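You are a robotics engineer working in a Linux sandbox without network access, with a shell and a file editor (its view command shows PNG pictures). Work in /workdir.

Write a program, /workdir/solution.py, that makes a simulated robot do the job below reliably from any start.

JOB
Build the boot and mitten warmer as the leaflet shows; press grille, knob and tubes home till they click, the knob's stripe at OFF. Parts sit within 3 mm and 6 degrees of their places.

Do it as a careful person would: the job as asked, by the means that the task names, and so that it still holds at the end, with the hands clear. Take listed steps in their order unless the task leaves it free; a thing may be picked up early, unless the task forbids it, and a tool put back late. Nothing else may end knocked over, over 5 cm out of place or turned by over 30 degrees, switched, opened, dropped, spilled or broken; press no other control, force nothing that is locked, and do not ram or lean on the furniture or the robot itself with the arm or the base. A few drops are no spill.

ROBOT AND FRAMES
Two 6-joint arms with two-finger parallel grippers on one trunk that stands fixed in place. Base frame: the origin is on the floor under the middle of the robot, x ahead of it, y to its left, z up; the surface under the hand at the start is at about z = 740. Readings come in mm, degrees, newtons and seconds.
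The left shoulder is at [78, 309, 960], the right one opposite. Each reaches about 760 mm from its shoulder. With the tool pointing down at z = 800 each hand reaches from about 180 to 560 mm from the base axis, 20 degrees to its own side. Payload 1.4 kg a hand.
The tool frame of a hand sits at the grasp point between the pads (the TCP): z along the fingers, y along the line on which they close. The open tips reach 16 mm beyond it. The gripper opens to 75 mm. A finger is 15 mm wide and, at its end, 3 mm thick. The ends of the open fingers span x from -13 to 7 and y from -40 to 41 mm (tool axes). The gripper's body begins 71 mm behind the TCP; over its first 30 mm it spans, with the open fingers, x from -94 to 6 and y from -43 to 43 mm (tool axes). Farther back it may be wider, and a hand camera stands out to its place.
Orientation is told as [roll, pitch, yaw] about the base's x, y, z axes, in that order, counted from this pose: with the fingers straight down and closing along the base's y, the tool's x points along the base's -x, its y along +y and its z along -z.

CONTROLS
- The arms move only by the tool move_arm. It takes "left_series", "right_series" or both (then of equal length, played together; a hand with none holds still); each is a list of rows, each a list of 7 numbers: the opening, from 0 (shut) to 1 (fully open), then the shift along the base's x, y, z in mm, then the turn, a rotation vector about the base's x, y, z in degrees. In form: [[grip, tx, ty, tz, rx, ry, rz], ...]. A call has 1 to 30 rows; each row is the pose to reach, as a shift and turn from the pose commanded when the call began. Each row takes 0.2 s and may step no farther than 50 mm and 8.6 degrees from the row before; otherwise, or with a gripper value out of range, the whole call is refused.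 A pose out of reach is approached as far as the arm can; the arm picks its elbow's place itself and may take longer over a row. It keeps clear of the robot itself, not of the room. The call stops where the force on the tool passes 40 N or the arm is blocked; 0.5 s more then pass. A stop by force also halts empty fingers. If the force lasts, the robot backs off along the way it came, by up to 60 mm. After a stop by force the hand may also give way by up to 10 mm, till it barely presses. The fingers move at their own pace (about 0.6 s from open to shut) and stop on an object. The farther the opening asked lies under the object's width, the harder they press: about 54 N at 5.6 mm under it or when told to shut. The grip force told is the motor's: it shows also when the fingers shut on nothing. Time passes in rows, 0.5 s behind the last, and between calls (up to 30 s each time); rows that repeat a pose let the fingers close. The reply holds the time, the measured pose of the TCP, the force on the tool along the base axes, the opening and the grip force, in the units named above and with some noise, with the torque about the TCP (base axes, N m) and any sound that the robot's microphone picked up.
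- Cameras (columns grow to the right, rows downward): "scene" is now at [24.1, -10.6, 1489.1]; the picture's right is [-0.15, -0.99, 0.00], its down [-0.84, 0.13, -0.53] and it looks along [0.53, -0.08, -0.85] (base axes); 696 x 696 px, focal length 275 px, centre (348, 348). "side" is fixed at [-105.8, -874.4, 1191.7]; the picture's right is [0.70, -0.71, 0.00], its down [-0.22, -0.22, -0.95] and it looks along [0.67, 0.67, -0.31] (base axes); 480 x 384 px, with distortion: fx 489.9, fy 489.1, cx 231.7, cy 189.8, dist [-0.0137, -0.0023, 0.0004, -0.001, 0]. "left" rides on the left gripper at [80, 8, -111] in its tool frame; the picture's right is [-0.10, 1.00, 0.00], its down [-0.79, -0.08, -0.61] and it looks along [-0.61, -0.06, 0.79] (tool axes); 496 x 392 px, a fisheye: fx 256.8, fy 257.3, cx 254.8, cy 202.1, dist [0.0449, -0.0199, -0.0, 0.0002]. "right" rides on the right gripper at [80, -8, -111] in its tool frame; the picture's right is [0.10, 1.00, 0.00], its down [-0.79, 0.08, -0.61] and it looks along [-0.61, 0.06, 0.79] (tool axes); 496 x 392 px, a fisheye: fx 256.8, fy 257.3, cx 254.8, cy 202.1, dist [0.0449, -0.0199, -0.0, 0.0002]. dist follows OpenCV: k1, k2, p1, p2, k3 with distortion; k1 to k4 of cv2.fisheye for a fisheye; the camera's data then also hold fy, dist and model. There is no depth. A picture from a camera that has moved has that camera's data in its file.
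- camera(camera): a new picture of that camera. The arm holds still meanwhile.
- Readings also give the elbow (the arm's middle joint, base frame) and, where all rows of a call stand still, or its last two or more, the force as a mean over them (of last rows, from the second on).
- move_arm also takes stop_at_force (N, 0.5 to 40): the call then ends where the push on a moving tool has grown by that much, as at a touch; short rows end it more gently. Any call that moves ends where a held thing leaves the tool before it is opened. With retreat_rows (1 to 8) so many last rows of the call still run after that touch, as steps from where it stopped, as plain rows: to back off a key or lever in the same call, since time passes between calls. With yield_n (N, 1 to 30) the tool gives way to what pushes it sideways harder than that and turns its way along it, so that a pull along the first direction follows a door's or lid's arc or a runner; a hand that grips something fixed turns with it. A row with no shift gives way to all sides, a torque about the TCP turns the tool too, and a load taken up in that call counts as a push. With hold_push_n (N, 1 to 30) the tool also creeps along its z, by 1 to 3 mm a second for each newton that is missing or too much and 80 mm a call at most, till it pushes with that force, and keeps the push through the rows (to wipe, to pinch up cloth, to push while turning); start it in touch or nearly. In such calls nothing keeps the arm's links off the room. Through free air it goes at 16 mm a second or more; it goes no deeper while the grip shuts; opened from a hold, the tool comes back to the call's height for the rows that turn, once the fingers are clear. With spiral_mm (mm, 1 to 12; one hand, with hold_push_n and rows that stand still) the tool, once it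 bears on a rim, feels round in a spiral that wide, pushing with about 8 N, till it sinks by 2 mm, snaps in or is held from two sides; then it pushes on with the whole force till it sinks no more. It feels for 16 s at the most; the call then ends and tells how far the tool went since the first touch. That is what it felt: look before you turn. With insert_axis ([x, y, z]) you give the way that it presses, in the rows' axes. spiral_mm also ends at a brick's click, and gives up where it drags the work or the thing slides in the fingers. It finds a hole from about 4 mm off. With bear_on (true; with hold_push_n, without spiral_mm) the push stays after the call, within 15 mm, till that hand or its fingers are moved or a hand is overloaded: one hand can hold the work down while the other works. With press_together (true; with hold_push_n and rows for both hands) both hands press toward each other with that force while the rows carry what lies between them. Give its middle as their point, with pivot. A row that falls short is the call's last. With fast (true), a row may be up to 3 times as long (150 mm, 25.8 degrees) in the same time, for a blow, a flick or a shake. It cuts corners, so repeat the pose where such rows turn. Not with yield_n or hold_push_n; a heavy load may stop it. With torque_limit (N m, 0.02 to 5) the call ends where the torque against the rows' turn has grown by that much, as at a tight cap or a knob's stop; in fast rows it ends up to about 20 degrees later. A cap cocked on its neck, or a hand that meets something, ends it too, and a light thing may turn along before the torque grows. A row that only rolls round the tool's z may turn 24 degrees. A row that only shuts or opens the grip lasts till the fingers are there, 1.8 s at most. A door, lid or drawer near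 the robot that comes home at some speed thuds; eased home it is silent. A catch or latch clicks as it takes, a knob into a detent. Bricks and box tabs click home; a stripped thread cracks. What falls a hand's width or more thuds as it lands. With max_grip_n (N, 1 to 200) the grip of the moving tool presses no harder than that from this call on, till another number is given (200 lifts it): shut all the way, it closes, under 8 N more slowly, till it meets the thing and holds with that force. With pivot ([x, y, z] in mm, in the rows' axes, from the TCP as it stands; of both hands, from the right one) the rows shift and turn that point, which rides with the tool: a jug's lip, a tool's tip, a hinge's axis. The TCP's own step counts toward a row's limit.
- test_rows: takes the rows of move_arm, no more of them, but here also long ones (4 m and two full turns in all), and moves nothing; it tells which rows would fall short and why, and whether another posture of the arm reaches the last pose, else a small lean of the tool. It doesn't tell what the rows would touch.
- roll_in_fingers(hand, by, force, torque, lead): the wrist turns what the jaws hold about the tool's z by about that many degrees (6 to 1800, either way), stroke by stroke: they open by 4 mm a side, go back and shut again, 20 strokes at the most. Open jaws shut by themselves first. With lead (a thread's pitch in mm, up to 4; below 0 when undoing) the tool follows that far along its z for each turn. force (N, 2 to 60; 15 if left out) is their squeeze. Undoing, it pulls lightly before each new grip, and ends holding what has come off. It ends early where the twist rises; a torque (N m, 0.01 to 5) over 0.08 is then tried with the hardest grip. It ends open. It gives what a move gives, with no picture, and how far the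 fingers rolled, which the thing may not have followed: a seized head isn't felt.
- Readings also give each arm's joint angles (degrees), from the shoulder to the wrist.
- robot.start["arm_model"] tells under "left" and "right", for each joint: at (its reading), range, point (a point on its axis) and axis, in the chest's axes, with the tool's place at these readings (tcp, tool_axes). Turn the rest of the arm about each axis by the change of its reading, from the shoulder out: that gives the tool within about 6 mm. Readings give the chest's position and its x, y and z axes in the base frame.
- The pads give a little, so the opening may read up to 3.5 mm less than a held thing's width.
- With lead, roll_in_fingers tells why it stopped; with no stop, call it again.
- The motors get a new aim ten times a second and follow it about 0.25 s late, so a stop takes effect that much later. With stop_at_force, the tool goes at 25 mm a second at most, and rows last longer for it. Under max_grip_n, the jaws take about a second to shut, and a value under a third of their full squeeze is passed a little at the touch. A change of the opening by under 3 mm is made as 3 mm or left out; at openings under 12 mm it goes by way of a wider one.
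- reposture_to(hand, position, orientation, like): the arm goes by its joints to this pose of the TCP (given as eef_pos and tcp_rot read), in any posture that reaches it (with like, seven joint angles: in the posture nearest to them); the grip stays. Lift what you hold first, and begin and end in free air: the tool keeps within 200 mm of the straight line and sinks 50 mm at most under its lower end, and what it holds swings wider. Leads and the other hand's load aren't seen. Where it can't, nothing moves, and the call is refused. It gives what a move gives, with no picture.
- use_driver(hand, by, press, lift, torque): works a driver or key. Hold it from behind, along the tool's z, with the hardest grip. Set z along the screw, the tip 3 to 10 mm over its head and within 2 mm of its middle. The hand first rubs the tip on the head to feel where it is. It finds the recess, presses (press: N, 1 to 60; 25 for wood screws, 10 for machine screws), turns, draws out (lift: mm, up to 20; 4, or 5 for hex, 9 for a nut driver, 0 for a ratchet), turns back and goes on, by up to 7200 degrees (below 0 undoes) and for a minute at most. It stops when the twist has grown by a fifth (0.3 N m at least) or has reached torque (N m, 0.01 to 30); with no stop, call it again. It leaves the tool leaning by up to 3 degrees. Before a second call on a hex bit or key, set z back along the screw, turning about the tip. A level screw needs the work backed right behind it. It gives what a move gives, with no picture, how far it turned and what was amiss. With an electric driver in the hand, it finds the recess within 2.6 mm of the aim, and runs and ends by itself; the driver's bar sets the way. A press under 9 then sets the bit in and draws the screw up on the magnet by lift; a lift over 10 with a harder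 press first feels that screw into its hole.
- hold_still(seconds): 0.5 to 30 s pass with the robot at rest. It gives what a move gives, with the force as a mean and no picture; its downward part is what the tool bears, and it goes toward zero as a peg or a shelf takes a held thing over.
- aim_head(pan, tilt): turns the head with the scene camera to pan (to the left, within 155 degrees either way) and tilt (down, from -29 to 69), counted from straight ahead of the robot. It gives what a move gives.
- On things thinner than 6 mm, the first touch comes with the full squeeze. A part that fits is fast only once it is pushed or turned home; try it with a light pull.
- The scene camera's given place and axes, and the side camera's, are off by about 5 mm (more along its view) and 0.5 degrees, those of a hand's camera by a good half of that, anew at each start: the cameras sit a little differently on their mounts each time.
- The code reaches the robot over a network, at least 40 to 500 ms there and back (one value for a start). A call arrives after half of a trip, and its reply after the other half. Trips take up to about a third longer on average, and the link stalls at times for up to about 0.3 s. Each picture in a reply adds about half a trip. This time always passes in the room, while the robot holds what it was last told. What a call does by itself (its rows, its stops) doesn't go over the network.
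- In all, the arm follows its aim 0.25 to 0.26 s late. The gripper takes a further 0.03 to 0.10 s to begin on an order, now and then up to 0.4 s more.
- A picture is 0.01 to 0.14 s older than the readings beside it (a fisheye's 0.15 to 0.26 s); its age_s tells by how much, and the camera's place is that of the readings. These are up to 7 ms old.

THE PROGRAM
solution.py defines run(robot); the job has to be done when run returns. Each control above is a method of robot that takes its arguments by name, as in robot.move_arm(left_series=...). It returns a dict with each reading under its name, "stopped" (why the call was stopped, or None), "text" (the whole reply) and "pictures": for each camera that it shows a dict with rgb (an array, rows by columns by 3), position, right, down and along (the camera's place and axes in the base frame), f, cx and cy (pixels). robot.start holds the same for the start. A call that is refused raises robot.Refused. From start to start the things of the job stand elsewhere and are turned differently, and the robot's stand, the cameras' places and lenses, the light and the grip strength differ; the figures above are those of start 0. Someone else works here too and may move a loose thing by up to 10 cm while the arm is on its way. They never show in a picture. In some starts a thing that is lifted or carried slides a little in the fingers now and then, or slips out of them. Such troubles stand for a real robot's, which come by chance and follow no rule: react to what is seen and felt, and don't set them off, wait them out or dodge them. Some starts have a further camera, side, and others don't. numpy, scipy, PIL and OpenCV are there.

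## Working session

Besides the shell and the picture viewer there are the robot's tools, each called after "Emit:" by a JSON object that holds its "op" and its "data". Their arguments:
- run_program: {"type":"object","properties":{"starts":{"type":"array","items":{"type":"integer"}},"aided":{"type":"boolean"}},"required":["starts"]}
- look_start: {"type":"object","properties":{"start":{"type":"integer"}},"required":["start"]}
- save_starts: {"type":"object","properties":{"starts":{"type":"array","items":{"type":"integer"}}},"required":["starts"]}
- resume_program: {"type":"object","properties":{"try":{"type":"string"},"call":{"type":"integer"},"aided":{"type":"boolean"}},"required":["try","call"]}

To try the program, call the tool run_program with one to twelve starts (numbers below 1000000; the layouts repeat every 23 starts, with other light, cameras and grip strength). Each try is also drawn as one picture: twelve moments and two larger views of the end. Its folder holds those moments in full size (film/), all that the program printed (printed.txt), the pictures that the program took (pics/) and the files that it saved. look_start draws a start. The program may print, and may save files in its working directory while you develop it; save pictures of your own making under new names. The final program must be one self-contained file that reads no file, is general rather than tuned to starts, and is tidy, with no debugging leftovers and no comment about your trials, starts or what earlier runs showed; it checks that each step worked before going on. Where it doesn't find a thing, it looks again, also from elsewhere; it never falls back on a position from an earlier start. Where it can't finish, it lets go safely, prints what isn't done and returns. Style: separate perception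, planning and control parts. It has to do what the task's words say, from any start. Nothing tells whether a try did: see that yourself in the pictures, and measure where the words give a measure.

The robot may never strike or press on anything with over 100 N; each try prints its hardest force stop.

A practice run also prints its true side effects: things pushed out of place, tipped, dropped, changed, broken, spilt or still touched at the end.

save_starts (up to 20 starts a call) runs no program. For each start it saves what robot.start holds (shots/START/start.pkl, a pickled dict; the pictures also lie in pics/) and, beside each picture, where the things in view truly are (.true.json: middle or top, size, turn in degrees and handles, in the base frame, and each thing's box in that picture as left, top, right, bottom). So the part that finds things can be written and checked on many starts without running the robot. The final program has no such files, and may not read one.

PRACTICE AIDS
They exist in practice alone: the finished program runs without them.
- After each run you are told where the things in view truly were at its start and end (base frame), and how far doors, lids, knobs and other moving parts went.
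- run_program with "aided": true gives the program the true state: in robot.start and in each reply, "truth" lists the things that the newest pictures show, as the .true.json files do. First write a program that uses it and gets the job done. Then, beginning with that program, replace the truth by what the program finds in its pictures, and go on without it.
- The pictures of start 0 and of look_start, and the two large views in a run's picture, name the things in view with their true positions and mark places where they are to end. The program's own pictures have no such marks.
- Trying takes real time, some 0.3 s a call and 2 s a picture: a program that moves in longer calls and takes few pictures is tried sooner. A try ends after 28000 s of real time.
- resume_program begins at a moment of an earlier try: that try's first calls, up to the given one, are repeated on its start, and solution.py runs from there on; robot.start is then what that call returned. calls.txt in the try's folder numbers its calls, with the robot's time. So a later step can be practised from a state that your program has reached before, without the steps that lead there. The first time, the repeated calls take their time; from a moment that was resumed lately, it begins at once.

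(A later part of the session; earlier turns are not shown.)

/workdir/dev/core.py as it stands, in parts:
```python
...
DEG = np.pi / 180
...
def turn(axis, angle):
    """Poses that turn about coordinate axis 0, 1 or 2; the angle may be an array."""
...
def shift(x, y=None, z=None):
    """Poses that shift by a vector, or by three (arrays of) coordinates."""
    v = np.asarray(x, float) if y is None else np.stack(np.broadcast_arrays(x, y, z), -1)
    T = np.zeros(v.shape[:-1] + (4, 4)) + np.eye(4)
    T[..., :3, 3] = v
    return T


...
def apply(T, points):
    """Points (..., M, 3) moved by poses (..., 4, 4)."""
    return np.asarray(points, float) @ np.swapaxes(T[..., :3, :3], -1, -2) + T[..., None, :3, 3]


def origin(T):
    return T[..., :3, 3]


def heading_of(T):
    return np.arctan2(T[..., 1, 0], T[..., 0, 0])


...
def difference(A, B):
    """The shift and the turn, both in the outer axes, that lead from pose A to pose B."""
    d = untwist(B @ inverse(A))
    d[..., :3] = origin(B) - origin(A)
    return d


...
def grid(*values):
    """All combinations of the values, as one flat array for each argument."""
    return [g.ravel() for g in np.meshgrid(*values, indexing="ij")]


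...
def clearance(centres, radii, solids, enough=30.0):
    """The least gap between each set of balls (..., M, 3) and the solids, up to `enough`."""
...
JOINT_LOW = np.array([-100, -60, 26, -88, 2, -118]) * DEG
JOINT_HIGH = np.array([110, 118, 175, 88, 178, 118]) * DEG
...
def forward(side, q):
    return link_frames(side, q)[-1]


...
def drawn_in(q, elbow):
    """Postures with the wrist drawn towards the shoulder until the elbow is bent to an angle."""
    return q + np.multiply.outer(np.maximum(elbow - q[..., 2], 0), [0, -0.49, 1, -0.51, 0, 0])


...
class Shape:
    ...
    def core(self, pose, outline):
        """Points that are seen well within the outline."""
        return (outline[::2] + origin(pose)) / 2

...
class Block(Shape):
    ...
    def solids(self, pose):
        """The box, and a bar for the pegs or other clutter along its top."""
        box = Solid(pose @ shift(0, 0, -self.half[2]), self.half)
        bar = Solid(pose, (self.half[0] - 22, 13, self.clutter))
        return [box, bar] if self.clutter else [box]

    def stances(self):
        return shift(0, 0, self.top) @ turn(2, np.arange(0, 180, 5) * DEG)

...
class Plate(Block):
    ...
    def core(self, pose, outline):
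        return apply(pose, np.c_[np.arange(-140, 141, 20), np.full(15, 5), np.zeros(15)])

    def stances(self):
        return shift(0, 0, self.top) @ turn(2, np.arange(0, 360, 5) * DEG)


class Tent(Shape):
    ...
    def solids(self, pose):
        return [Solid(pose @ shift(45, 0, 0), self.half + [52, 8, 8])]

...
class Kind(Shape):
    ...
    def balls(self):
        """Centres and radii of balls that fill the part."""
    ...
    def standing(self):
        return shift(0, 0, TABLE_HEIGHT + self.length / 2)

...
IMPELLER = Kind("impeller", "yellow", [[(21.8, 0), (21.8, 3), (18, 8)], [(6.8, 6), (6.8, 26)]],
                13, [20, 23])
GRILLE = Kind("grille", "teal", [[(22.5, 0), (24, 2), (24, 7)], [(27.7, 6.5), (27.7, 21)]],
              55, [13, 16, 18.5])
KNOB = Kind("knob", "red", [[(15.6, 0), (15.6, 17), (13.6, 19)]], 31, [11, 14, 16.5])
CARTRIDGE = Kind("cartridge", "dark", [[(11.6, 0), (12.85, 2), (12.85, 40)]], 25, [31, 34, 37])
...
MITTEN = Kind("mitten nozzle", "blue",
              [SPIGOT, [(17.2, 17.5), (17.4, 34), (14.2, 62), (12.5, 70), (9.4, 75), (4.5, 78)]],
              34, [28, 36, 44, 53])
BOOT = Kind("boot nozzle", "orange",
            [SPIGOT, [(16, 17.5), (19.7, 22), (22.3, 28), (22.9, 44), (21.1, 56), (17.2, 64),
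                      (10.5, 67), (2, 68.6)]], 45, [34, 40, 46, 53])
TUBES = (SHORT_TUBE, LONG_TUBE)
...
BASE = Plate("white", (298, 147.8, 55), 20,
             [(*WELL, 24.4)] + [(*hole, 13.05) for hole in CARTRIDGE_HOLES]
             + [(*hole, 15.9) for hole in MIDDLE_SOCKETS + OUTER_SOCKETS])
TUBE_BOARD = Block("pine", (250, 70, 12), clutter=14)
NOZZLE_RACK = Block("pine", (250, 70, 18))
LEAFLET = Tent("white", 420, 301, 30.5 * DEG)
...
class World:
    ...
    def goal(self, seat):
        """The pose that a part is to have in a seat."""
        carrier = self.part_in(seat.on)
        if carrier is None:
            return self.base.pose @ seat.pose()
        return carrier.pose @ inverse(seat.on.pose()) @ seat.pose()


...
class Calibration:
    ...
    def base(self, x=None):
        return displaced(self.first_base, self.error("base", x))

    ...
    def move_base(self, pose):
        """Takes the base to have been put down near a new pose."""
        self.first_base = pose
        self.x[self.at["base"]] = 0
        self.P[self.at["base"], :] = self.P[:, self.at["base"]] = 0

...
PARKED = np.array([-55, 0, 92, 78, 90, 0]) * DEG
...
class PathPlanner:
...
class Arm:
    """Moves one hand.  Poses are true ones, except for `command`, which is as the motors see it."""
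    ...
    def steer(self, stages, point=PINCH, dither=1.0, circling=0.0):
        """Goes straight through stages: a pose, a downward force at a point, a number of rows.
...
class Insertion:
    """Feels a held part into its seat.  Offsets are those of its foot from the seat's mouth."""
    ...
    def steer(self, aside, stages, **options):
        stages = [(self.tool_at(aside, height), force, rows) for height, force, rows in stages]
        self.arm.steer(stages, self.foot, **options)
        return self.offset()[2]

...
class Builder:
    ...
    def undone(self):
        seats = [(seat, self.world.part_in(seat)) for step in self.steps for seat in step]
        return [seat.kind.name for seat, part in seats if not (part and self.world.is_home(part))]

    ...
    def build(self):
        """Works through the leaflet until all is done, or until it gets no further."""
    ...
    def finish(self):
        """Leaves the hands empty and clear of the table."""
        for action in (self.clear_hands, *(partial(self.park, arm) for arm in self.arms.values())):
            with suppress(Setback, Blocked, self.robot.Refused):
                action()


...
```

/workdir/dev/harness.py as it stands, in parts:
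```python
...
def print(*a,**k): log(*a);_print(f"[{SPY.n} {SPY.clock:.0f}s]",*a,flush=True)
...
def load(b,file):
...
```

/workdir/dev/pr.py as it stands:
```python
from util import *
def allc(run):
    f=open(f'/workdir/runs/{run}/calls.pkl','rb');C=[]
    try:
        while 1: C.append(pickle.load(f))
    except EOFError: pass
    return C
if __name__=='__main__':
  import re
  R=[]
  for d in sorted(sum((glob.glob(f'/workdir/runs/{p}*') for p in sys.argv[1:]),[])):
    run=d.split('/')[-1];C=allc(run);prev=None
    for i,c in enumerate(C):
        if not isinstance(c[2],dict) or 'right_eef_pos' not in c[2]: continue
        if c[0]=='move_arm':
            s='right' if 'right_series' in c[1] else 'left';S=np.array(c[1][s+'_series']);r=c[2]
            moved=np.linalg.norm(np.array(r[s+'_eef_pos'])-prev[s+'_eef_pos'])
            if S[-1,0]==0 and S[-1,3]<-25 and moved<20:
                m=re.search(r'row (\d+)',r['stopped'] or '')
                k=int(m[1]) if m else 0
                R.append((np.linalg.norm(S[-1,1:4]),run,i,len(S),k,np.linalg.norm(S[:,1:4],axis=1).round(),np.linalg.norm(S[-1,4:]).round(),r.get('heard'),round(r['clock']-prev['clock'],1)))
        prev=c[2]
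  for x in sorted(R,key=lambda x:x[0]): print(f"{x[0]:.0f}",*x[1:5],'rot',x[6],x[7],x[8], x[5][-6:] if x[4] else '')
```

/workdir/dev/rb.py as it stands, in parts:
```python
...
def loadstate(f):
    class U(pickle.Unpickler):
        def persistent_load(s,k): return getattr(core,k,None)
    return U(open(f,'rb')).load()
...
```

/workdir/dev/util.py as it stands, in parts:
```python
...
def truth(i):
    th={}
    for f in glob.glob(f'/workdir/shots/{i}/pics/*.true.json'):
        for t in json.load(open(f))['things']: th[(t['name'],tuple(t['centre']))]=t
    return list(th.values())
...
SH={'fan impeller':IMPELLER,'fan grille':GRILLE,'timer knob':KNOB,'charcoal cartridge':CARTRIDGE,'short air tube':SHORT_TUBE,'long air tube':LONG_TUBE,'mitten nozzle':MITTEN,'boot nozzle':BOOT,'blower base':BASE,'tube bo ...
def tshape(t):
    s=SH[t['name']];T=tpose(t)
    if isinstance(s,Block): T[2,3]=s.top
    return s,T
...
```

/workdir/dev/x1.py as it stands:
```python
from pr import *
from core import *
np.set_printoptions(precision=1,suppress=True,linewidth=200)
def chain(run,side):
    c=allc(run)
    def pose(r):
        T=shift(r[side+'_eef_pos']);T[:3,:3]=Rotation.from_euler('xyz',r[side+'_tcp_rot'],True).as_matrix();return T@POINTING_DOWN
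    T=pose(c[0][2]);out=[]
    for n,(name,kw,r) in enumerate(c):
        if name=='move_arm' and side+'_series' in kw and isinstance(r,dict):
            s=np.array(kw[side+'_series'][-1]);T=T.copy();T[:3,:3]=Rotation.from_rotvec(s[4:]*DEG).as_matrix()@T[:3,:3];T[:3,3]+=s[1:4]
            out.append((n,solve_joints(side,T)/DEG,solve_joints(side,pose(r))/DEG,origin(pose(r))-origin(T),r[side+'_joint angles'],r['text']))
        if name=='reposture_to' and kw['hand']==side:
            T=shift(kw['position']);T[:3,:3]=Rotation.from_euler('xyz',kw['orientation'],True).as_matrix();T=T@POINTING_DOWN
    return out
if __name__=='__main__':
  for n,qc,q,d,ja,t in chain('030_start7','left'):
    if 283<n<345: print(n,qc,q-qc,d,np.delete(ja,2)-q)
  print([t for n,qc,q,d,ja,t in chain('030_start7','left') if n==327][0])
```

```bash
cd /workdir; for r in 034_start27:20:40 034_start37:86:104 034_start85:88:106 034_start43:138:160; do IFS=: read d a b <<<$r; echo == $d; awk -v a=$a -v b=$b '{n=substr($0,2,3)+0; if(n>=a&&n<=b)print}' runs/$d/log.txt | cut -c1-200; done
```

```text
== 034_start27
[ 22    50]  look: left base True sup 1.00 vis 0.21 moved 2.2mm 0.2d surprise 1.8 
[ 22    50]  measure: impeller True sup 0.92 vis 1.00 moved 0.7mm 0.0d [492.1 168.1 753.7] lean 0 ERR [-0.3 -1.2  0.7] tilt est 0 true 0 
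[ 22    50]  measure: board True sup 1.00 vis 0.39 moved 1.6mm 0.1d [525.5 352.7 752. ] lean 0  
[ 22    50]  next_move: impeller left cost 3.8 sure True from [492. 168. 754.] lean 30 roll 0 to (-95.0, -34.0) lean 30 hold 10 open 25 
[ 26    57]  look: left base True sup 1.00 vis 0.37 moved 0.6mm 0.1d surprise 0.9 
[ 26    57]  measure: impeller False sup 0.00 vis 1.00 moved 0.0mm 0.0d [492.1 168.1 753.7] lean 0 ERR [67.7 -7.2  0.7] tilt est 0 true 0 
[ 26    57] Setback: the impeller is not as expected.
[ 26    57] clear_hands 
[ 26    57] supply ======== impeller (real 99s, 8 pics)
[ 26    57]  next_move: impeller left cost 3.9 sure True from [492. 168. 754.] lean 30 roll -0 to (-95.0, -34.0) lean 30 hold 10 open 25 
[ 29    63]  look: left base True sup 1.00 vis 0.46 moved 0.9mm 0.2d surprise 1.2 
[ 29    63]  find: impeller [424.6 175.6 753. ] lean 0 ERR [0.2 0.5 0. ] tilt est 0 true 0 
[ 29    63]  measure: impeller True sup 0.94 vis 0.85 moved 0.9mm 0.0d [424.5 175.  753.6] lean 0 ERR [ 0.2 -0.1  0.6] tilt est 0 true 0 
[ 29    63]  measure: short tube True sup 0.88 vis 1.00 moved 6.1mm 3.7d [425.1 319.1 755.5] lean 90 ERR [ 0.2 -0.  -0.5] tilt est 90 true 90 
[ 29    63]  measure: board True sup 0.96 vis 0.61 moved 3.2mm 0.2d [524.8 355.7 752. ] lean 0  
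[ 29    63]  next_move: impeller left cost 3.8 sure True from [425. 175. 754.] lean 30 roll -0 to (-95.0, -34.0) lean 30 hold 10 open 25 
[ 33    70]  look: left base True sup 0.98 vis 0.48 moved 2.5mm 0.4d surprise 3.2 
[ 33    70]  measure: impeller True sup 0.74 vis 1.00 moved 1.1mm 0.1d [424.4 176.1 754.2] lean 0 ERR [0.1 0.9 1.2] tilt est 0 true 0 
[ 35    75]  grip: width 12.6 at [ 5.3  0.  16.7] ax -30.0 0.0 
[ 38    78]  look: left base True sup 0.98 vis 0.41 moved 1.0mm 0.2d surprise 2.1 
[ 38    78]  measure_held: sup 0.82 vis 0.71 moved 0.9mm 1.0d at [ 5.3  0.3 15.9] ax -30.9 0.3 ERR [-0.4  1.9  1.5] tilt est 1 true 0 
[ 38    78]  fit 
== 034_start37
[ 87   182]   look: right base True sup 0.99 vis 0.93 moved 1.3mm 0.3d surprise 1.5 
[ 90   185]  look: right base False  
[ 90   185]  measure: knob True sup 1.00 vis 1.00 moved 0.9mm 0.0d [ 678.5 -154.   749.7] lean 0 ERR [1.  0.9 0.7] tilt est 0 true 0 yaw err 0.8 
[ 90   185]  measure: mitten nozzle True sup 0.95 vis 0.50 moved 1.8mm 0.1d [705.5 -71.6 778.7] lean 0 ERR [ 0.3  1.2 -0.3] tilt est 0 true 0 
[ 90   185]  measure: rack True sup 1.00 vis 0.67 moved 9.0mm 0.1d [ 603.1 -275.7  758. ] lean 0  
[ 90   185]  next_move: knob right cost 5.3 sure True from [ 679. -154.  750.] lean 45 roll -0 to (105.0, -34.0) lean 45 hold 7 open 43 
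[ 94   194]  look: right base False  
[ 94   194]  measure: knob False sup 0.17 vis 0.75 moved 1.7mm 0.1d [ 678.5 -154.   749.7] lean 0 ERR [-23.   52.9   0.7] tilt est 0 true 0 yaw err 2.8 
[ 94   194] Setback: the knob is not as expected.
[ 94   194] clear_hands 
[ 94   194] supply ======== knob (real 270s, 23 pics)
[ 94   194]  next_move: knob right cost 7.4 sure True from [ 679. -154.  750.] lean 45 roll -0 to (105.0, -34.0) lean 45 hold 7 open 43 
[ 97   199]  look: right base False  
[ 97   199]  find: knob [ 703.5 -206.5  749.5] lean 0 ERR [1.8 0.3 0.5] tilt est 0 true 0 yaw err 1.6 
[ 97   199]  measure: knob True sup 1.00 vis 1.00 moved 0.9mm 0.0d [ 703.2 -205.7  749.8] lean 0 ERR [1.5 1.2 0.8] tilt est 0 true 0 yaw err -0.1 
[ 97   199]  measure: rack True sup 1.00 vis 0.59 moved 0.6mm 0.0d [ 603.4 -276.1  758. ] lean 0  
[ 97   199]  next_move: knob right cost 5.6 sure True from [ 703. -206.  750.] lean 45 roll 0 to (105.0, -34.0) lean 45 hold 7 open 43 
[101   207]  look: right base False  
[101   207]  measure: knob True sup 0.96 vis 1.00 moved 1.3mm 0.1d [ 702.1 -205.1  749.9] lean 0 ERR [0.4 1.7 0.9] tilt est 0 true 0 yaw err -0.1 
== 034_start85
[ 88   201]   look: left base True sup 0.95 vis 0.73 moved 0.5mm 0.1d surprise 0.7 
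[ 88   201]   measure_seated: grille True sup 1.00 vis 0.76 moved 0.7mm 0.3d lean 0.0 ERR [ 0.6 -0.7  0.5] tilt est 0 true 0 
[ 88   201] supply ======== knob (real 298s, 22 pics)
[ 88   201]  next_move: knob right cost 14.3 sure True from [ 723. -367.  750.] lean 45 roll 0 to [ 360. -500.  750.] lean 45 hold 7 open 43 cpu 3s
[ 88   201]  route: left 124 min gap 13 
[ 92   218]  look: right base False  
[ 92   218]  measure: knob True sup 1.00 vis 1.00 moved 2.0mm 0.0d [ 722.9 -369.1  749.5] lean 0 ERR [ 0.9 -0.3  0.5] tilt est 0 true 0 yaw err 0.8 
[ 92   218]  next_move: knob right cost 14.2 sure True from [ 723. -369.  750.] lean 45 roll 0 to [ 360. -500.  750.] lean 45 hold 7 open 43 cpu 3s
[ 96   230]  look: right base False  
[ 96   230]  measure: knob False sup 0.20 vis 1.00 moved 22.8mm 0.0d [ 722.9 -369.1  749.5] lean 0 ERR [ 98.9 -10.3   0.5] tilt est 0 true 0 yaw err -4.2 
[ 96   230] Setback: the knob is not as expected.
[ 96   230] clear_hands 
[ 96   230] supply ======== knob (real 331s, 24 pics)
[ 96   230]  next_move: knob right cost 17.8 sure True from [ 723. -369.  750.] lean 45 roll 0 to [ 360. -500.  750.] lean 45 hold 7 open 43 cpu 4s
[ 99   242]  look: right base False  
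[ 99   242]  find: knob [ 625.4 -359.1  749.5] lean 0 ERR [ 1.4 -0.8  0.5] tilt est 0 true 0 yaw err -1.3 
[ 99   242]  measure: knob True sup 0.92 vis 0.71 moved 1.1mm 0.0d [ 624.5 -358.6  749. ] lean 0 ERR [ 0.5 -0.3  0. ] tilt est 0 true 0 yaw err -1.3 
[ 99   242]  measure: rack True sup 0.96 vis 0.70 moved 8.0mm 0.1d [ 550.7 -370.7  758. ] lean 0  
[ 99   242]  next_move: knob right cost 7.3 sure True from [ 625. -359.  749.] lean 45 roll -0 to (105.0, -34.0) lean 45 hold 7 open 43 
[103   250]  look: right base False  
[103   250]  measure: knob True sup 0.99 vis 1.00 moved 1.7mm 0.2d [ 624.6 -358.9  750.7] lean 0 ERR [ 0.6 -0.5  1.7] tilt est 0 true 0 yaw err -1.3 
[106   259]  grip: width 30.4 at [ 6.2 -0.  13.6] ax -45.0 -0.0 
== 034_start43
[138   274]  route: right 106 min gap 50 
[141   281]  look: right base True sup 1.00 vis 0.43 moved 2.2mm 0.3d surprise 2.4 
[141   281]  measure: cartridge True sup 0.98 vis 1.00 moved 1.9mm 0.2d [624.6  13.8 759. ] lean 0 ERR [-0.1 -0.  -1. ] tilt est 0 true 0 
[141   281]  next_move: cartridge right cost 6.1 sure True from [625.  14. 759.] lean 43 roll 0 to (36.0, -34.0) lean 42 hold 17 open 37 
[145   288]  look: right base True sup 0.97 vis 0.54 moved 1.5mm 0.2d surprise 2.2 
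[145   288]  measure: cartridge True sup 0.90 vis 0.50 moved 0.7mm 0.2d [625.1  14.2 759.1] lean 0 ERR [ 0.2  0.1 -0.9] tilt est 0 true 0 
[147   294] Setback: something is in the fingers' way.
[147   294] clear_hands 
[148   295] supply ======== cartridge (real 451s, 33 pics)
[148   295]  next_move: cartridge left cost 8.7 sure True from [625.  14. 759.] lean 40 roll 0 to (36.0, -34.0) lean 40 hold 17 open 37 
[148   295]  route: right 112 min gap 6 
[149   301]  route: left 108 min gap 49 
[152   307]  look: left base True sup 0.99 vis 0.62 moved 1.3mm 0.3d surprise 2.5 
[152   307]  measure: cartridge True sup 0.97 vis 1.00 moved 0.5mm 1.0d [625.2  14.4 758.7] lean 1 ERR [-0.  -0.1 -1.3] tilt est 1 true 0 
[152   307]  next_move: cartridge right cost 9.9 sure True from [625.  14. 759.] lean 47 roll -1 to (36.0, -34.0) lean 48 hold 17 open 37 
[152   307]  route: left 109 min gap 50 
[153   313]  route: right 106 min gap 49 
[156   319]  look: right base True sup 1.00 vis 0.43 moved 1.2mm 0.3d surprise 1.9 
[156   319]  measure: cartridge True sup 0.97 vis 1.00 moved 1.0mm 1.6d [625.2  14.9 757.8] lean 1 ERR [-0.1  0.6 -2.2] tilt est 1 true 0 
[156   319]  next_move: cartridge left cost 9.0 sure True from [625.  15. 758.] lean 40 roll 1 to (36.0, -34.0) lean 40 hold 17 open 37 
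[156   319]  route: right 106 min gap 52 
[157   326]  route: left 112 min gap 16 
```

```bash
cd /workdir; grep -l "left the tool" runs/*/log.txt; f=$(grep -l "left the tool" runs/*/log.txt | tail -1); grep -B14 -A30 -m1 "left the tool" $f | cut -c1-200; echo; grep -c "fingers' way" runs/*/log.txt | grep -v ":0"; cd dev; python - <<'E'
from x1 import *
for n,qc,q,d,ja,t in chain('034_start43','right'):
    if 141<n<150: print(n,qc,np.delete(ja,2)-qc,d)
E
```

```text
runs/028_start20/log.txt
[224   520] clear_hands 
[224   520] supply ======== short tube (real 713s, 63 pics)
[224   520]  next_move: short tube left cost 13.5 sure True from [361.   9. 755.] lean 34 roll 0 to (-37.0, 38.0) lean 54 hold 35 open 44 
[226   524]  look: left base True sup 0.98 vis 0.30 moved 1.1mm 0.3d surprise 1.7 
[226   524]  measure: short tube True sup 0.97 vis 1.00 moved 2.3mm 2.9d [361.8   7.7 753. ] lean 89 ERR [ 1.6 -1.6 -3. ] tilt est 89 true 90 
[226   524]  measure: mitten nozzle True sup 0.93 vis 0.34 moved 1.1mm 1.3d [ 417.5 -104.3  779.1] lean 1 ERR [ 1.8 -1.3  0.1] tilt est 1 true 0 
[226   524]  next_move: short tube left cost 15.2 sure True from [362.   8. 753.] lean 35 roll 0 to (-37.0, 38.0) lean 54 hold 35 open 44 cpu 8s
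[229   540]  look: left base False  
[229   540]  measure: short tube True sup 0.95 vis 1.00 moved 5.2mm 10.8d [358.9   8.4 757.2] lean 89 ERR [-1.4 -0.8  1.2] tilt est 89 true 90 
[231   545]  grip: width 30.7 at [-26.7  -0.   29.3] ax 54.0 0.0 
[233   547]  look: left base False  
[233   547]  measure_held: sup 0.86 vis 0.69 moved 1.0mm 1.0d at [-27.4  -0.4  29.8] ax 54.8 0.6 ERR [-0.7 -1.1  1.9] tilt est 90 true 90 
[233   547]  fit 
[233   547]   route: left 111 min gap -1 
[234   550]   TEXT move_arm stopped in row 8 (left hand): the held thing left the tool; the commanded pose is now the measured one None
[235   551] Setback: stopped in row 8 (left hand): the held thing left the tool; the commanded pose is now the measured one.
[235   551] clear_hands 
[236   552] supply ======== short tube (real 753s, 66 pics)
[236   552]  survey 
[236   552]   route: left 105 min gap 24 
[238   556]   look: scene base True sup 0.99 vis 0.80 moved 1.1mm 0.3d surprise 2.2 
[238   556]   find: short tube [379.9  70.7 757.9] lean 91 ERR [ 0.1 -1.1  1.9] tilt est 89 true 90 
[238   556]  survey: lost: [] 
[238   556]  next_move: short tube left cost 10.6 sure True from [380.  71. 758.] lean 11 roll 0 to [360. 280. 756.] lean 12 hold 0 open 44 
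[240   562]  look: left base True sup 0.99 vis 0.37 moved 1.7mm 0.2d surprise 2.5 
[240   562]  measure: short tube True sup 0.99 vis 1.00 moved 1.7mm 1.0d [380.1  70.6 756.2] lean 92 ERR [ 0.3 -1.2  0.2] tilt est 88 true 90 
[240   562]  find_foot 
[240   562]   weigh_ends: -0.1 
[242   569]   look: left base False  
[242   569]   measure: short tube True sup 0.97 vis 1.00 moved 1.8mm 1.8d [380.1  69.8 754.6] lean 90 ERR [ 0.3 -2.  -1.4] tilt est 90 true 90 
[242   569]   weigh_ends: 14.7 
[242   569]  find_foot: odds 14.8 axis [-1.  -0.2 -0. ] 
[242   569]  next_move: short tube left cost 6.5 sure True from [380.  70. 755.] lean 48 roll 0 to (-37.0, 38.0) lean 42 hold 0 open 44 
[245   576]  look: left base False  
[245   576]  measure: short tube True sup 0.92 vis 1.00 moved 3.2mm 0.6d [378.5  70.1 757.4] lean 90 ERR [-1.3 -1.7  1.4] tilt est 90 true 90 
[247   581]  grip: width 30.4 at [-0.3  0.   8.5] ax 42.0 -0.0 
[249   583]  look: left base False  
[249   583]  measure_held: sup 0.92 vis 0.76 moved 1.2mm 0.6d at [0.6 0.2 7.7] ax 42.6 0.1 ERR [-2.1 -2.2  1.4] tilt est 90 true 90 
[249   583]  fit 
[249   583]   route: left 142 min gap 12 
[252   591]   look: left base True sup 0.90 vis 0.37 moved 1.7mm 0.8d surprise 3.1 
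[252   591]   measure_held: sup 0.92 vis 0.65 moved 0.7mm 1.0d at [0.4 0.  8.6] ax 43.1 0.2 ERR [-0.2  1.1  1. ] tilt est 1 true 1 
[254   596]   steer: aim [0. 0.] F 3.0 h -1.0 circ 0 -> [  0.3   2.5 -10.5] w 30.4 
[255   599]   steer: aim [0.3 2.5] F 3.9 h -20.0 circ 0 -> [  1.3  -0.1 -16.4] w 30.4 
[255   599]   seek: True 

runs/024_start62/log.txt:5
runs/028_start20/log.txt:6
runs/030_start7/log.txt:2
runs/034_start43/log.txt:1
142 [ 27.   67.5  44.7  22.8  76.7 -15.8] [-0.  -0.8  0.6 -0.4  0.5 -0.1] [ 1.8 -0.9  5.9]
143 [ 27.   67.5  44.7  22.8  76.7 -15.7] [ 0.  -0.2  0.5 -0.2  0.1  0.1] [-0.2 -0.8  0. ]
146 [ 27.2  70.1  46.5  18.   77.  -15.8] [ 0.1 -0.2  0.2 -0.   0.1  0. ] [0.  0.2 1.6]
147 [ 27.2  70.2  46.6  18.   76.9 -15.8] [ 0.  -0.1  0.8 -0.6  0.1 -0.1] [-1.  -0.6 -3.6]
148 [ 27.2  68.   45.   22.2  76.9 -16. ] [ 0.1  0.4  1.  -1.1  0.1  0.1] [-1.7  0.2 -8.7]
149 [-55.   0.  92.  78.  90.  -0.] [ 0.4  0.2  0.5 -0.8  0.  -0.1] [ 2.3 -0.7 -3. ]
```

```bash
cd /workdir/dev; for f in p pb pb2 rb rb2 tset util; do echo "--- $f ($(wc -l < $f.py), $(stat -c %y $f.py | cut -c6-16))"; head -c 1500 $f.py; done
```

```text
--- p (39, 12-25 13:42)
import sys; sys.path.insert(0,'/workdir/dev')
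from util import *
def make(i,flip=False):
    steps=leaflet_steps();w=World(steps);cal=Calibration()
    for t in truth(i):
        s,T=tshape(t)
        th=[x for x in [w.base]+w.fixtures+w.parts if x.shape is s and x.pose is None][0];th.pose=T@turn(0,np.pi) if flip and s in TUBES else T
    return steps,w,cal
def desc(T): return f"{180-lean_of(T)/DEG:.0f}"
def plan_all(steps,w,cal,only=None):
    P=GraspPlanner(w,cal);line=[]
    for step in steps:
        seats=list(step)
        if only and seats[0].kind not in only:
            for st in seats:
                p=w.loose(st.kind)[0];p.pose=w.goal(st);p.seat=st
            continue
        while seats:
            parts=[p for p in w.loose(seats[0].kind) if p.pose is not None]
            if not parts: line.append('MISSING');break
            s=parts[0].shape.name[:3]+':';c=None
            for n in range(6):
                m=P.next_move(parts,seats)
                if m is None: m=P.clearing_move(parts[0]);s+='[clear]'
                if m is None: break
                c=c or m.cost
                s+=f"{m.side[0].upper()}{'' if m.sure else '*'}{desc(m.start@m.grasp)}>{desc(m.goal@m.grasp)}"+('' if m.seat else ',');m.part.pose=m.goal
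                if m.seat: break
            if m is None or not m.seat: s+='FAIL';st=seats[0];p=parts[0];p.pose=w.goal(st)
            else: st=m.seat;p=m.part
            p.seat=st;seats.remove(st)
            if st.clicks and P.pressing_move--- pb (16, 12-25 16:32)
from util import *
import re,collections
O=pickle.load(open('/workdir/runs/029_start20/probe.pkl','rb'))
print(collections.Counter(re.sub(r'[0-9.]+','#',t)[:150] for w,t in O).most_common(8))
bad=[];good=[]
for way,t in O:
    m=re.findall(r'row (\d+): ([^;]*); short by ([0-9.]+) mm',t)
    k=int(m[0][0])-1 if m else len(way)
    good+=list(way[7:k])
    if m and 'body' in m[0][1] and k>7:
        d=origin(way[k-1])-origin(way[k]);bad.append(shift(unit(d)*float(m[0][2]))@way[k])
good=np.array(good);bad=np.array(bad);print(len(good),len(bad))
pickle.dump((good,bad),open('/tmp/gb.pkl','wb'))
for T in bad[:40]:
    q=solve_joints('left',T);c,r=link_balls('left',q);g=np.array([t.distance(c)-r for t in TRUNK]);F=link_frames('left',q)
    print((q/DEG).round(),'gaps',g.min(1).round(),g.argmin(1),'wrist',origin(F[3]).round(),origin(F[4]).round(),'tcp',origin(T).round())
--- pb2 (13, 12-25 16:32)
from util import *
good,bad=pickle.load(open('/tmp/gb.pkl','rb'))
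def balls(T):
    q=solve_joints('left',T);c,r=link_balls('left',q);h,rh=hand_balls('left',75.)
    return np.concatenate([c,apply(T,h)],-2),np.r_[r,rh],q
c,r,q=balls(bad);cg,_,qg=balls(good)
g=np.array([t.distance(c)-r for t in TRUNK]);gg=np.array([t.distance(cg)-r for t in TRUNK])
print(len(r),'links',14)
for k in np.argsort(g.min((0,2)))[::3]: 
    j=g[1,k].argmin();print((q[k]/DEG).round(),g[:,k].min(1).round(),j,c[k,j].round(),r[j])
print(np.percentile(gg.min((0,2)),[0,.1,1,2,5,10,50]))
print(np.histogram(gg.min((0,2)),np.arange(-40,100,10)))
print(np.histogram(g.min((0,2)),np.arange(-40,100,10)))
--- rb (39, 12-25 14:15)
import sys,os;sys.path.insert(0,'/workdir/dev')
if os.environ.get('OLD'):
    import core_old;sys.modules['core']=core_old
import core
from util import *
def loadstate(f):
    class U(pickle.Unpickler):
        def persistent_load(s,k): return getattr(core,k,None)
    return U(open(f,'rb')).load()
def full(run):
    """replay with the parts as they were believed to be"""
    S={int(f.split('state')[-1][:-4]):f for f in glob.glob(f'/workdir/runs/{run}/state*.pkl')}
    C=calls(run);r=Stub();r.start=C[0][2];b=Builder(r)
    for n,(name,kw,rep) in enumerate(C[1:],1):
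        if name=='camera':
            r.reply=rep;v=b.eyes.look(kw['camera']);yield n,b,kw['camera'],v,rep
        elif isinstance(rep,dict):
            for s in MIRROR:
                if s+'_series' in kw or kw.get('hand')==s: b.arms[s].read(rep);b.arms[s].command=b.arms[s].q
            if rep.get('heard'): b.calibration.doubt_base(1,.3)
        if n in S and b.world.base.pose is not None:
            w=loadstate(S[n])['world'];D=b.world.base.pose@inverse(w.base.pose)
            for p in w.parts+w.fixtures:
                if p.pose is not None: p.pose=D@p.pose
            b.world.parts,b.world.fixtures=w.parts,w.fixtures
if __name__=='__main__':
    L=[];inner=core.fit_pose
    def fp(views,shape,*a,**k):
        f=inner(views,shape,*a,**k)
        if shape is BASE: L.append(f)
        return f
    core.fit_pose=fp;su=Calibration.surprise;SU=[]
    Calibration.surprise=lambda s,*a:SU.append(su(s,*a)) or SU[-1--- rb2 (14, 12-25 14:14)
from rb import *
want={}
for a in sys.argv[1:]:
    r,n=a.split(':');want[r]=list(map(int,n.split(',')))
ims=[]
for run,ns in want.items():
    for n,b,cam,v,rep in full(run):
        if n in ns:
            im=canvas(v,1,.9);S=b.world.solids([b.world.base]);P,px,nr,_=v.trace(BASE,b.world.base.pose,S)
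            off,clear=find_edges(v,px,nr,2,BRIGHT_INSIDE)
            for u,o,c in zip(px,off,clear): cv2.circle(im,tuple(int(round(x)) for x in u),1,(0,200,0) if c and abs(o)<.9 else (255,0,0) if c else (0,0,255),-1)
            im=im[::-1,::-1].copy();cv2.putText(im,f'{run} {n}',(3,14),0,.5,(0,255,255));ims.append(im)
        if n>max(ns): break
tile(ims,3,'/workdir/view/a.png')
--- tset (26, 12-25 16:36)
from rb import *
import copy
out=[]
for run in sys.argv[1:]:
    tb=None
    bal=View.balance
    def balance(s,c): s.tc=c;bal(s,c)
    View.balance=balance
    for n,b,cam,v,rep in full(run):
        tr=rep.get('truth') or [];tr=tr if isinstance(tr,list) else tr.get('things',[])
        for t in tr:
            if t['name']=='blower base': tb=t
        if cam=='scene' or cam not in b.calibrated and n<14 or tb is None: continue
        M=b.world.base.pose@inverse(shift(*tb['centre'][:2],795)@turn(2,tb['yaw']*DEG))
        held=b.arms[cam].width<36
        L=[]
        for t in tr:
            if 'air tube' in t['name'] and 70<t['tilt']<110 and t['centre'][2]<770:
                T=M@tpose(t)
                if np.linalg.norm(origin(T)-v.eye)<340 and v.trace(SH[t['name']],T,[])[3]>.4: L.append((t['name'],T))
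        if L and not held:
            others=[(t['name'],M@tshape(t)[1]) for t in tr if t['name'] in SH]
            out.append(dict(run=run,n=n,pic={k:x for k,x in rep['pictures'][cam].items()},pose=v.pose,hidden=np.uint8(v.hidden),rims=np.uint8(v.rims),tc=v.tc,tubes=L,others=others,board=[f.pose for f in b.world.fixtures if f.shape is TUBE_BOARD][0]))
    View.balance=bal
    print(run,len(out),flush=True)
pickle.dump(out,open('/tmp/tset.pkl','wb'))
--- util (57, 12-25 14:15)
import sys,os,pickle,json,glob,time
sys.path.insert(0,'/workdir/dev')
from core import *
np.set_printoptions(precision=2,suppress=True,linewidth=220)
def truth(i):
    th={}
    for f in glob.glob(f'/workdir/shots/{i}/pics/*.true.json'):
        for t in json.load(open(f))['things']: th[(t['name'],tuple(t['centre']))]=t
    return list(th.values())
def tpose(t):
    T=shift(t['centre'])@turn(2,t['yaw']*DEG)
    return T@turn(0,t["tilt"]*DEG) if t['tilt'] else T
def told(c):
    T=shift(c['position']);T[:3,:3]=Rotation.from_matrix(np.array([c['right'],c['down'],c['along']]).T).as_matrix();return T
def rq(r,side): return np.radians(np.array(r[side+'_joint angles'])[[0,1,3,4,5,6]])
def start(i): return pickle.load(open(f'/workdir/shots/{i}/start.pkl','rb'))
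def oldlog(f):
    log=pickle.load(open(f,'rb'));last=None;out=[];prev=None
    for kind,side,p,R,r in log:
        if kind in('move','start'): prev=last;last=r
        else: out.append((side,r['pictures'][side],last,prev))
    return out
def canvas(view,S=2,gamma=.75):
    im=(255*(np.clip(view.rgb,0,255)/255.)**gamma).astype(np.uint8)[:,:,::-1].copy()
    return cv2.resize(im,None,fx=S,fy=S,interpolation=cv2.INTER_CUBIC)
def dots(im,view,P,col,S=2,r=0):
    for u in view.pixels(P):
        if abs(u).max()<3000: cv2.circle(im,tuple(int(v) for v in np.round((u+.5)*S-.5)),r,col,-1)
def tile(ims,cols,out):
    h=max(i.shape[0] for i in ims);w=max(i.shape[1] for i in ims)
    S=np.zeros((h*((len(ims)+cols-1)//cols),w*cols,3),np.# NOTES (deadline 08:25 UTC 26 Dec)
```

```bash
cd /workdir/dev; tail -22 util.py; python - <<'E'
from util import *
for i in range(23):
    L=truth(i);d={}
    for t in L: d.setdefault(t['name'],[]).append(t)
    f=lambda n:' '.join(f"({t['centre'][0]:.0f},{t['centre'][1]:.0f},{t['yaw']:.0f})" for t in d.get(n,[]))
    xs=np.array([t['centre'] for t in L if t['name'] in SH or 'nozzle' in t['name']])
    print(i,'base',f('blower base'),'board',f('tube board'),'rack',f('nozzle rack'),'x',xs[:,0].min(),xs[:,0].max(),'y',xs[:,1].min(),xs[:,1].max(),[k for k in d if k not in SH and k not in('blower base','tube board','nozzle rack')])
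E
```

```text
    s=SH[t['name']];T=tpose(t)
    if isinstance(s,Block): T[2,3]=s.top
    return s,T
def calls(run):
    f=open(f'/workdir/runs/{run}/calls.pkl','rb');out=[]
    while True:
        try: out.append(pickle.load(f))
        except EOFError: return out
class Stub:
    def camera(s,camera): return s.reply
def replay(run,until=10**9):
    """yields n, builder, camera name, view for all pictures of a run (base and calibration only)"""
    C=calls(run);r=Stub();r.start=C[0][2];b=Builder(r)
    for n,(name,kw,rep) in enumerate(C[1:until],1):
        if name=='camera':
            r.reply=rep;v=b.eyes.look(kw['camera']);yield n,b,kw['camera'],v
        else:
            for s in MIRROR:
                if s+'_series' in kw: b.arms[s].read(rep);b.arms[s].command=b.arms[s].q
def crop(v,P,half,S=6):
    u=v.pixels(np.array(P,float));x,y=int(u[0]),int(u[1])
    return lambda im: cv2.copyMakeBorder(im,half*S,half*S,half*S,half*S,0)[y*S:(y+2*half)*S,x*S:(x+2*half)*S][::-1,::-1]
0 base (537,-79,-90) board (552,275,-89) rack (550,-370,-90) x 349.0 656.0 y -543.0 302.0 []
1 base (430,30,-93) board (495,368,-97) rack (450,-270,-90) x 259.0 627.0 y -385.0 431.0 []
2 base (504,-13,168) board (502,412,-116) rack (500,-270,-90) x 282.0 671.0 y -373.0 445.0 []
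3 base (480,46,-134) board (540,381,-75) rack (450,-270,-90) x 275.0 626.0 y -451.0 641.0 []
4 base (462,6,-180) board (519,352,-108) rack (503,-312,-92) x 276.0 569.0 y -438.0 506.0 []
5 base (541,-23,-89) board (544,297,-89) rack (550,-320,-90) x 369.0 687.0 y -537.0 499.0 []
6 base (419,-81,-90) board (586,288,-69) rack (500,-420,-90) x 279.0 630.0 y -613.0 398.0 []
7 base (363,36,-94) board (504,400,-88) rack (500,-220,-90) x 341.0 659.0 y -426.0 591.0 []
8 base (452,88,-90) board (544,455,-102) rack (500,-220,-90) x 303.0 615.0 y -323.0 527.0 []
9 base (547,-76,-93) board (600,245,-94) rack (600,-370,-90) x 386.0 794.0 y -540.0 311.0 []
10 base (492,24,-95) board (474,369,-86) rack (500,-320,-90) x 278.0 651.0 y -456.0 558.0 []
11 base (664,-9,107) board  rack (600,-320,-90) x 384.0 707.0 y -408.0 551.0 []
12 base (574,-66,-47) board (592,270,-101) rack (550,-370,-90) x 353.0 693.0 y -570.0 535.0 []
13 base (460,-50,-90) board (500,270,-90) rack (472,-409,-88) x 321.0 593.0 y -482.0 420.0 []
14 base (571,48,-90) board  rack (600,-270,-90) x 393.0 704.0 y -445.0 483.0 []
15 base (486,43,89) board (550,370,-90) rack (550,-270,-90) x 337.0 639.0 y -454.0 518.0 []
16 base (565,-71,1) board  rack (550,-370,-90) x 358.0 771.0 y -433.0 364.0 []
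17 base (557,111,-101) board (550,420,-90) rack (550,-220,-90) x 369.0 656.0 y -352.0 506.0 []
18 base (486,93,179) board (550,370,-90) rack (550,-270,-90) x 331.0 614.0 y -431.0 521.0 []
19 base (456,-41,-89) board (579,290,-97) rack (500,-370,-90) x 294.0 680.0 y -577.0 497.0 []
20 base (510,100,-90) board (541,465,-74) rack (550,-220,-90) x 362.0 736.0 y -355.0 496.0 []
21 base (468,27,-89) board (569,341,-93) rack (550,-270,-90) x 366.0 709.0 y -476.0 457.0 []
22 base (442,68,-20) board (496,336,-88) rack (450,-270,-90) x 267.0 564.0 y -480.0 495.0 []
```

```bash
cd /workdir/dev; sed -n 30,37p util.py; cat > dry.py <<'E'
"""planning-only dry run on recombined layouts: python dry.py first last"""
from util import *
import core,traceback
LAY=[truth(i) for i in range(23)]
def stand(L):
    r=[t for t in L if t['name']=='nozzle rack'][0]['centre']
    return np.array([round(r[0]/50)*50,round((r[1]+20)/50)*50+300,0.])
GOOD=[L for L in LAY if any(t['name']=='tube board' for t in L) and sum('air tube' in t['name'] for t in L)==4]
def gap(s,T,placed):
    if isinstance(s,Kind): c,r=s.balls()
    else: c,r=np.stack(grid(np.linspace(-1,1,21)*s.half[0],np.linspace(-1,1,11)*s.half[1],-5),-1),0
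    return clearance(apply(T,c),r,[x for s2,T2 in placed for x in s2.solids(T2)],99.) if placed else 99
def layout(seed):
    R=np.random.default_rng(seed)
    st=np.array([R.choice([450,500,550,600],p=[.15,.3,.4,.15]),R.choice([-100,-50,0,50,100]),0.])
    leaf=shift(st+[245,0,0])@LEAFLET.stances()[15]
    for _ in range(200):
        B=GOOD[R.integers(len(GOOD))];D=shift(st-stand(B)+np.r_[R.uniform(-20,20,2),0])
        placed=[(LEAFLET,leaf)]+[(s,D@T) for s,T in (tshape(t) for t in B if t['name'] in SH) if s in TUBES or s is TUBE_BOARD]
        placed.append((NOZZLE_RACK,shift(st+[0,-320,NOZZLE_RACK.top])@turn(2,-np.pi/2)))
        T=shift(st+[-30+np.clip(R.normal(0,45),-110,95),R.uniform(-45,45),795])@turn(2,R.uniform(0,2*np.pi) if R.random()<.6 else -np.pi/2)
        if gap(BASE,T,placed)>6: break
    placed.append((BASE,T))
    for s in (IMPELLER,GRILLE,KNOB,CARTRIDGE,CARTRIDGE,MITTEN,MITTEN,BOOT,BOOT):
        while 1:
            L=LAY[R.integers(23)];c=[t for t in L if SH.get(t['name']) is s]
            if not c: continue
            p=np.array(c[R.integers(len(c))]['centre'])+st-stand(L)+R.normal(0,18,3)
            T=shift(p[0],p[1],0)@s.standing()@turn(2,R.uniform(0,7))
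            if gap(s,T,placed)>12 and p[0]>st[0]-215 and abs(p[1]-st[1])<570: break
        placed.append((s,T))
    return st,placed
class Robot:
    class Refused(Exception): pass
    start=None
class V: shows_base=True
class Eyes:
    def __init__(s,b): s.b=b
    def look(s,n): return V
    def study(s,v,p): return True
    def measure(s,v,p): return True
    def measure_held(s,*a): return None
    def measure_seated(s,v,p):
        if p.shape is KNOB: p.pose=s.b.world.goal(p.seat)
        return True
def read(s,r): s.q=PARKED.copy();s.width=75.
def send(s,postures,opening=None):
    P=np.array(postures);Q=np.clip(drawn_in(P,JOINT_LOW[2]),JOINT_LOW,JOINT_HIGH)
    d=np.abs(difference(forward(s.side,P),forward(s.side,Q))[:,:3]).max()
    if d>3: NOTE.append(f'clipped {d:.0f}')
    s.q=s.command=Q[-1]
    if opening is not None: s.opening=opening;s.width=opening if opening else TARGET[0].shape.width
Arm.read,Arm.send=read,send;Arm.settle=lambda s:None;Arm.resync=lambda s:None
Arm.pushing=lambda s,f,p:np.zeros(6)
TARGET=[None];NOTE=[];_grip=Builder.grip
def grip(s,arm,part,sure=True): TARGET[0]=part;_grip(s,arm,part,sure)
Builder.grip=grip
def seek(s,aside): s.steer(aside,[(-s.depth,0,2)],dither=0);return True
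Insertion.seek=Insertion.mount=seek
Insertion.press=lambda s:s.arm.sounds.append(('snap',s.arm.q))
core.foot_evidence=lambda v,t,p:RND.choice([-1,1])*10 if not any(x.pose is p and x.foot_odds>0 for x in B.world.parts) else 10
_route=PathPlanner.route
def route(s,side,a,b,o,load=None):
    r=_route(s,side,a,b,o,load)
    if r and r[1].min()<-2: NOTE.append(f'gap {r[1].min():.0f}@{r[1].argmin()}/{len(r[1])}{load[0].shape.name[:3] if load else ""}')
    return r
PathPlanner.route=route
_carry=Builder.carry
def carry(s,m): LINE.append(f"{m.part.shape.name[:3]}{m.side[0].upper()}{'' if m.sure else '*'}{m.cost:.0f}{'' if m.seat else ','}");MOVES.append(m);_carry(s,m)
Builder.carry=carry
_sv=PathPlanner.side_view
def sv(s,*a):
    r=_sv(s,*a)
    if r is None: NOTE.append('no side view')
    return r
PathPlanner.side_view=sv
core.print=lambda t:NOTE.append(t[9:-1])
def dry(seed):
    global B,RND,LINE,MOVES
    RND=np.random.default_rng(seed);NOTE.clear();LINE=[];MOVES=[]
    st,placed=layout(seed);B=b=Builder(Robot());b.eyes=Eyes(b);w=b.world;b.calibrated={'left','right'}
    for s,T in placed: [x for x in [w.base]+w.fixtures+w.parts if x.shape is s and x.pose is None][0].pose=T
    w.table_edge=st[:2]+np.array([[-250,-600],[350,-600],[350,600],[-250,600.]]);b.calibration.move_base(w.base.pose)
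    t=time.process_time()
    try: b.build();b.finish()
    except Exception: NOTE.append(traceback.format_exc())
    import collections
    N=[k if n==1 else f'{k} x{n}' for k,n in collections.Counter(NOTE).items()]
    print(seed,'FAIL '+str(b.undone()[0]) if b.undone() else 'ok',f"base {origin(w.base.pose)[:2].round()} {heading_of(w.base.pose)/DEG:.0f} moves {len(LINE)} cpu {time.process_time()-t:.0f}",' '.join(l for l,m in zip(LINE,MOVES) if m.cost>14 or not m.sure),N or '',flush=True)
if __name__=='__main__':
    for seed in (range(int(sys.argv[1]),int(sys.argv[2])) if sys.argv[1]!='-' else map(int,sys.argv[2:])): dry(seed)
E
python - <<'E'
from rb import *
for run in ('034_start17','034_start7','034_start9','034_start85','034_start47'):
    f=sorted(glob.glob(f'/workdir/runs/{run}/state*.pkl'),key=lambda f:int(f.split('state')[-1][:-4]))[0]
    w=loadstate(f)['world'];print(run,origin(w.fixtures[0].pose),heading_of(w.fixtures[0].pose)/DEG,origin(w.fixtures[1].pose),w.table_edge.round().tolist())
E
OMP_NUM_THREADS=1 timeout 500 python dry.py 0 4
```

```text
    h=max(i.shape[0] for i in ims);w=max(i.shape[1] for i in ims)
    S=np.zeros((h*((len(ims)+cols-1)//cols),w*cols,3),np.uint8)
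    for k,i in enumerate(ims): S[k//cols*h:k//cols*h+i.shape[0],k%cols*w:k%cols*w+i.shape[1]]=i
    cv2.imwrite(out,S)
SH={'fan impeller':IMPELLER,'fan grille':GRILLE,'timer knob':KNOB,'charcoal cartridge':CARTRIDGE,'short air tube':SHORT_TUBE,'long air tube':LONG_TUBE,'mitten nozzle':MITTEN,'boot nozzle':BOOT,'blower base':BASE,'tube board':TUBE_BOARD,'nozzle rack':NOZZLE_RACK}
def tshape(t):
    s=SH[t['name']];T=tpose(t)
    if isinstance(s,Block): T[2,3]=s.top
034_start17 [780.86  61.51 870.19] 2.3064393942261754 [ 554.23 -208.46  758.  ] [[995.0, 755.0], [305.0, 755.0], [300.0, -190.0], [310.0, -575.0], [915.0, -575.0], [995.0, -395.0]]
034_start7 [780.84 202.84 870.32] 1.3230825030378883 [ 509.42 -207.77  758.  ] [[970.0, 755.0], [255.0, 750.0], [250.0, 355.0], [260.0, -585.0], [855.0, -580.0], [975.0, -410.0]]
034_start9 [835.36  51.32 870.06] 7.918147732153817 [ 606.2  -373.56  758.  ] [[995.0, 640.0], [365.0, 645.0], [350.0, 630.0], [350.0, -725.0], [385.0, -745.0], [955.0, -745.0], [995.0, -570.0]]
034_start85 [ 870.78 -144.72  870.  ] 0.7344598444985581 [ 558.56 -372.25  758.  ] [[995.0, 645.0], [315.0, 645.0], [310.0, 635.0], [290.0, 190.0], [295.0, -725.0], [305.0, -740.0], [905.0, -740.0], [995.0, -565.0]]
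034_start47 [746.77 -65.58 870.48] 14.434930728257333 [514.05 370.64 752.  ] [[940.0, 745.0], [290.0, 750.0], [255.0, 685.0], [225.0, 585.0], [220.0, -580.0], [250.0, -635.0], [270.0, -645.0], [830.0, -645.0], [945.0, -385.0]]
0 ok base [496.  37.] -90 moves 14 cpu 25 shoL21, ['gap -3@0/118sho']
1 ok base [561.  43.] -90 moves 16 cpu 23  
2 ok base [ 456. -106.] -90 moves 16 cpu 27 shoL*19, 
3 ok base [ 400. -106.] 58 moves 14 cpu 29  
```

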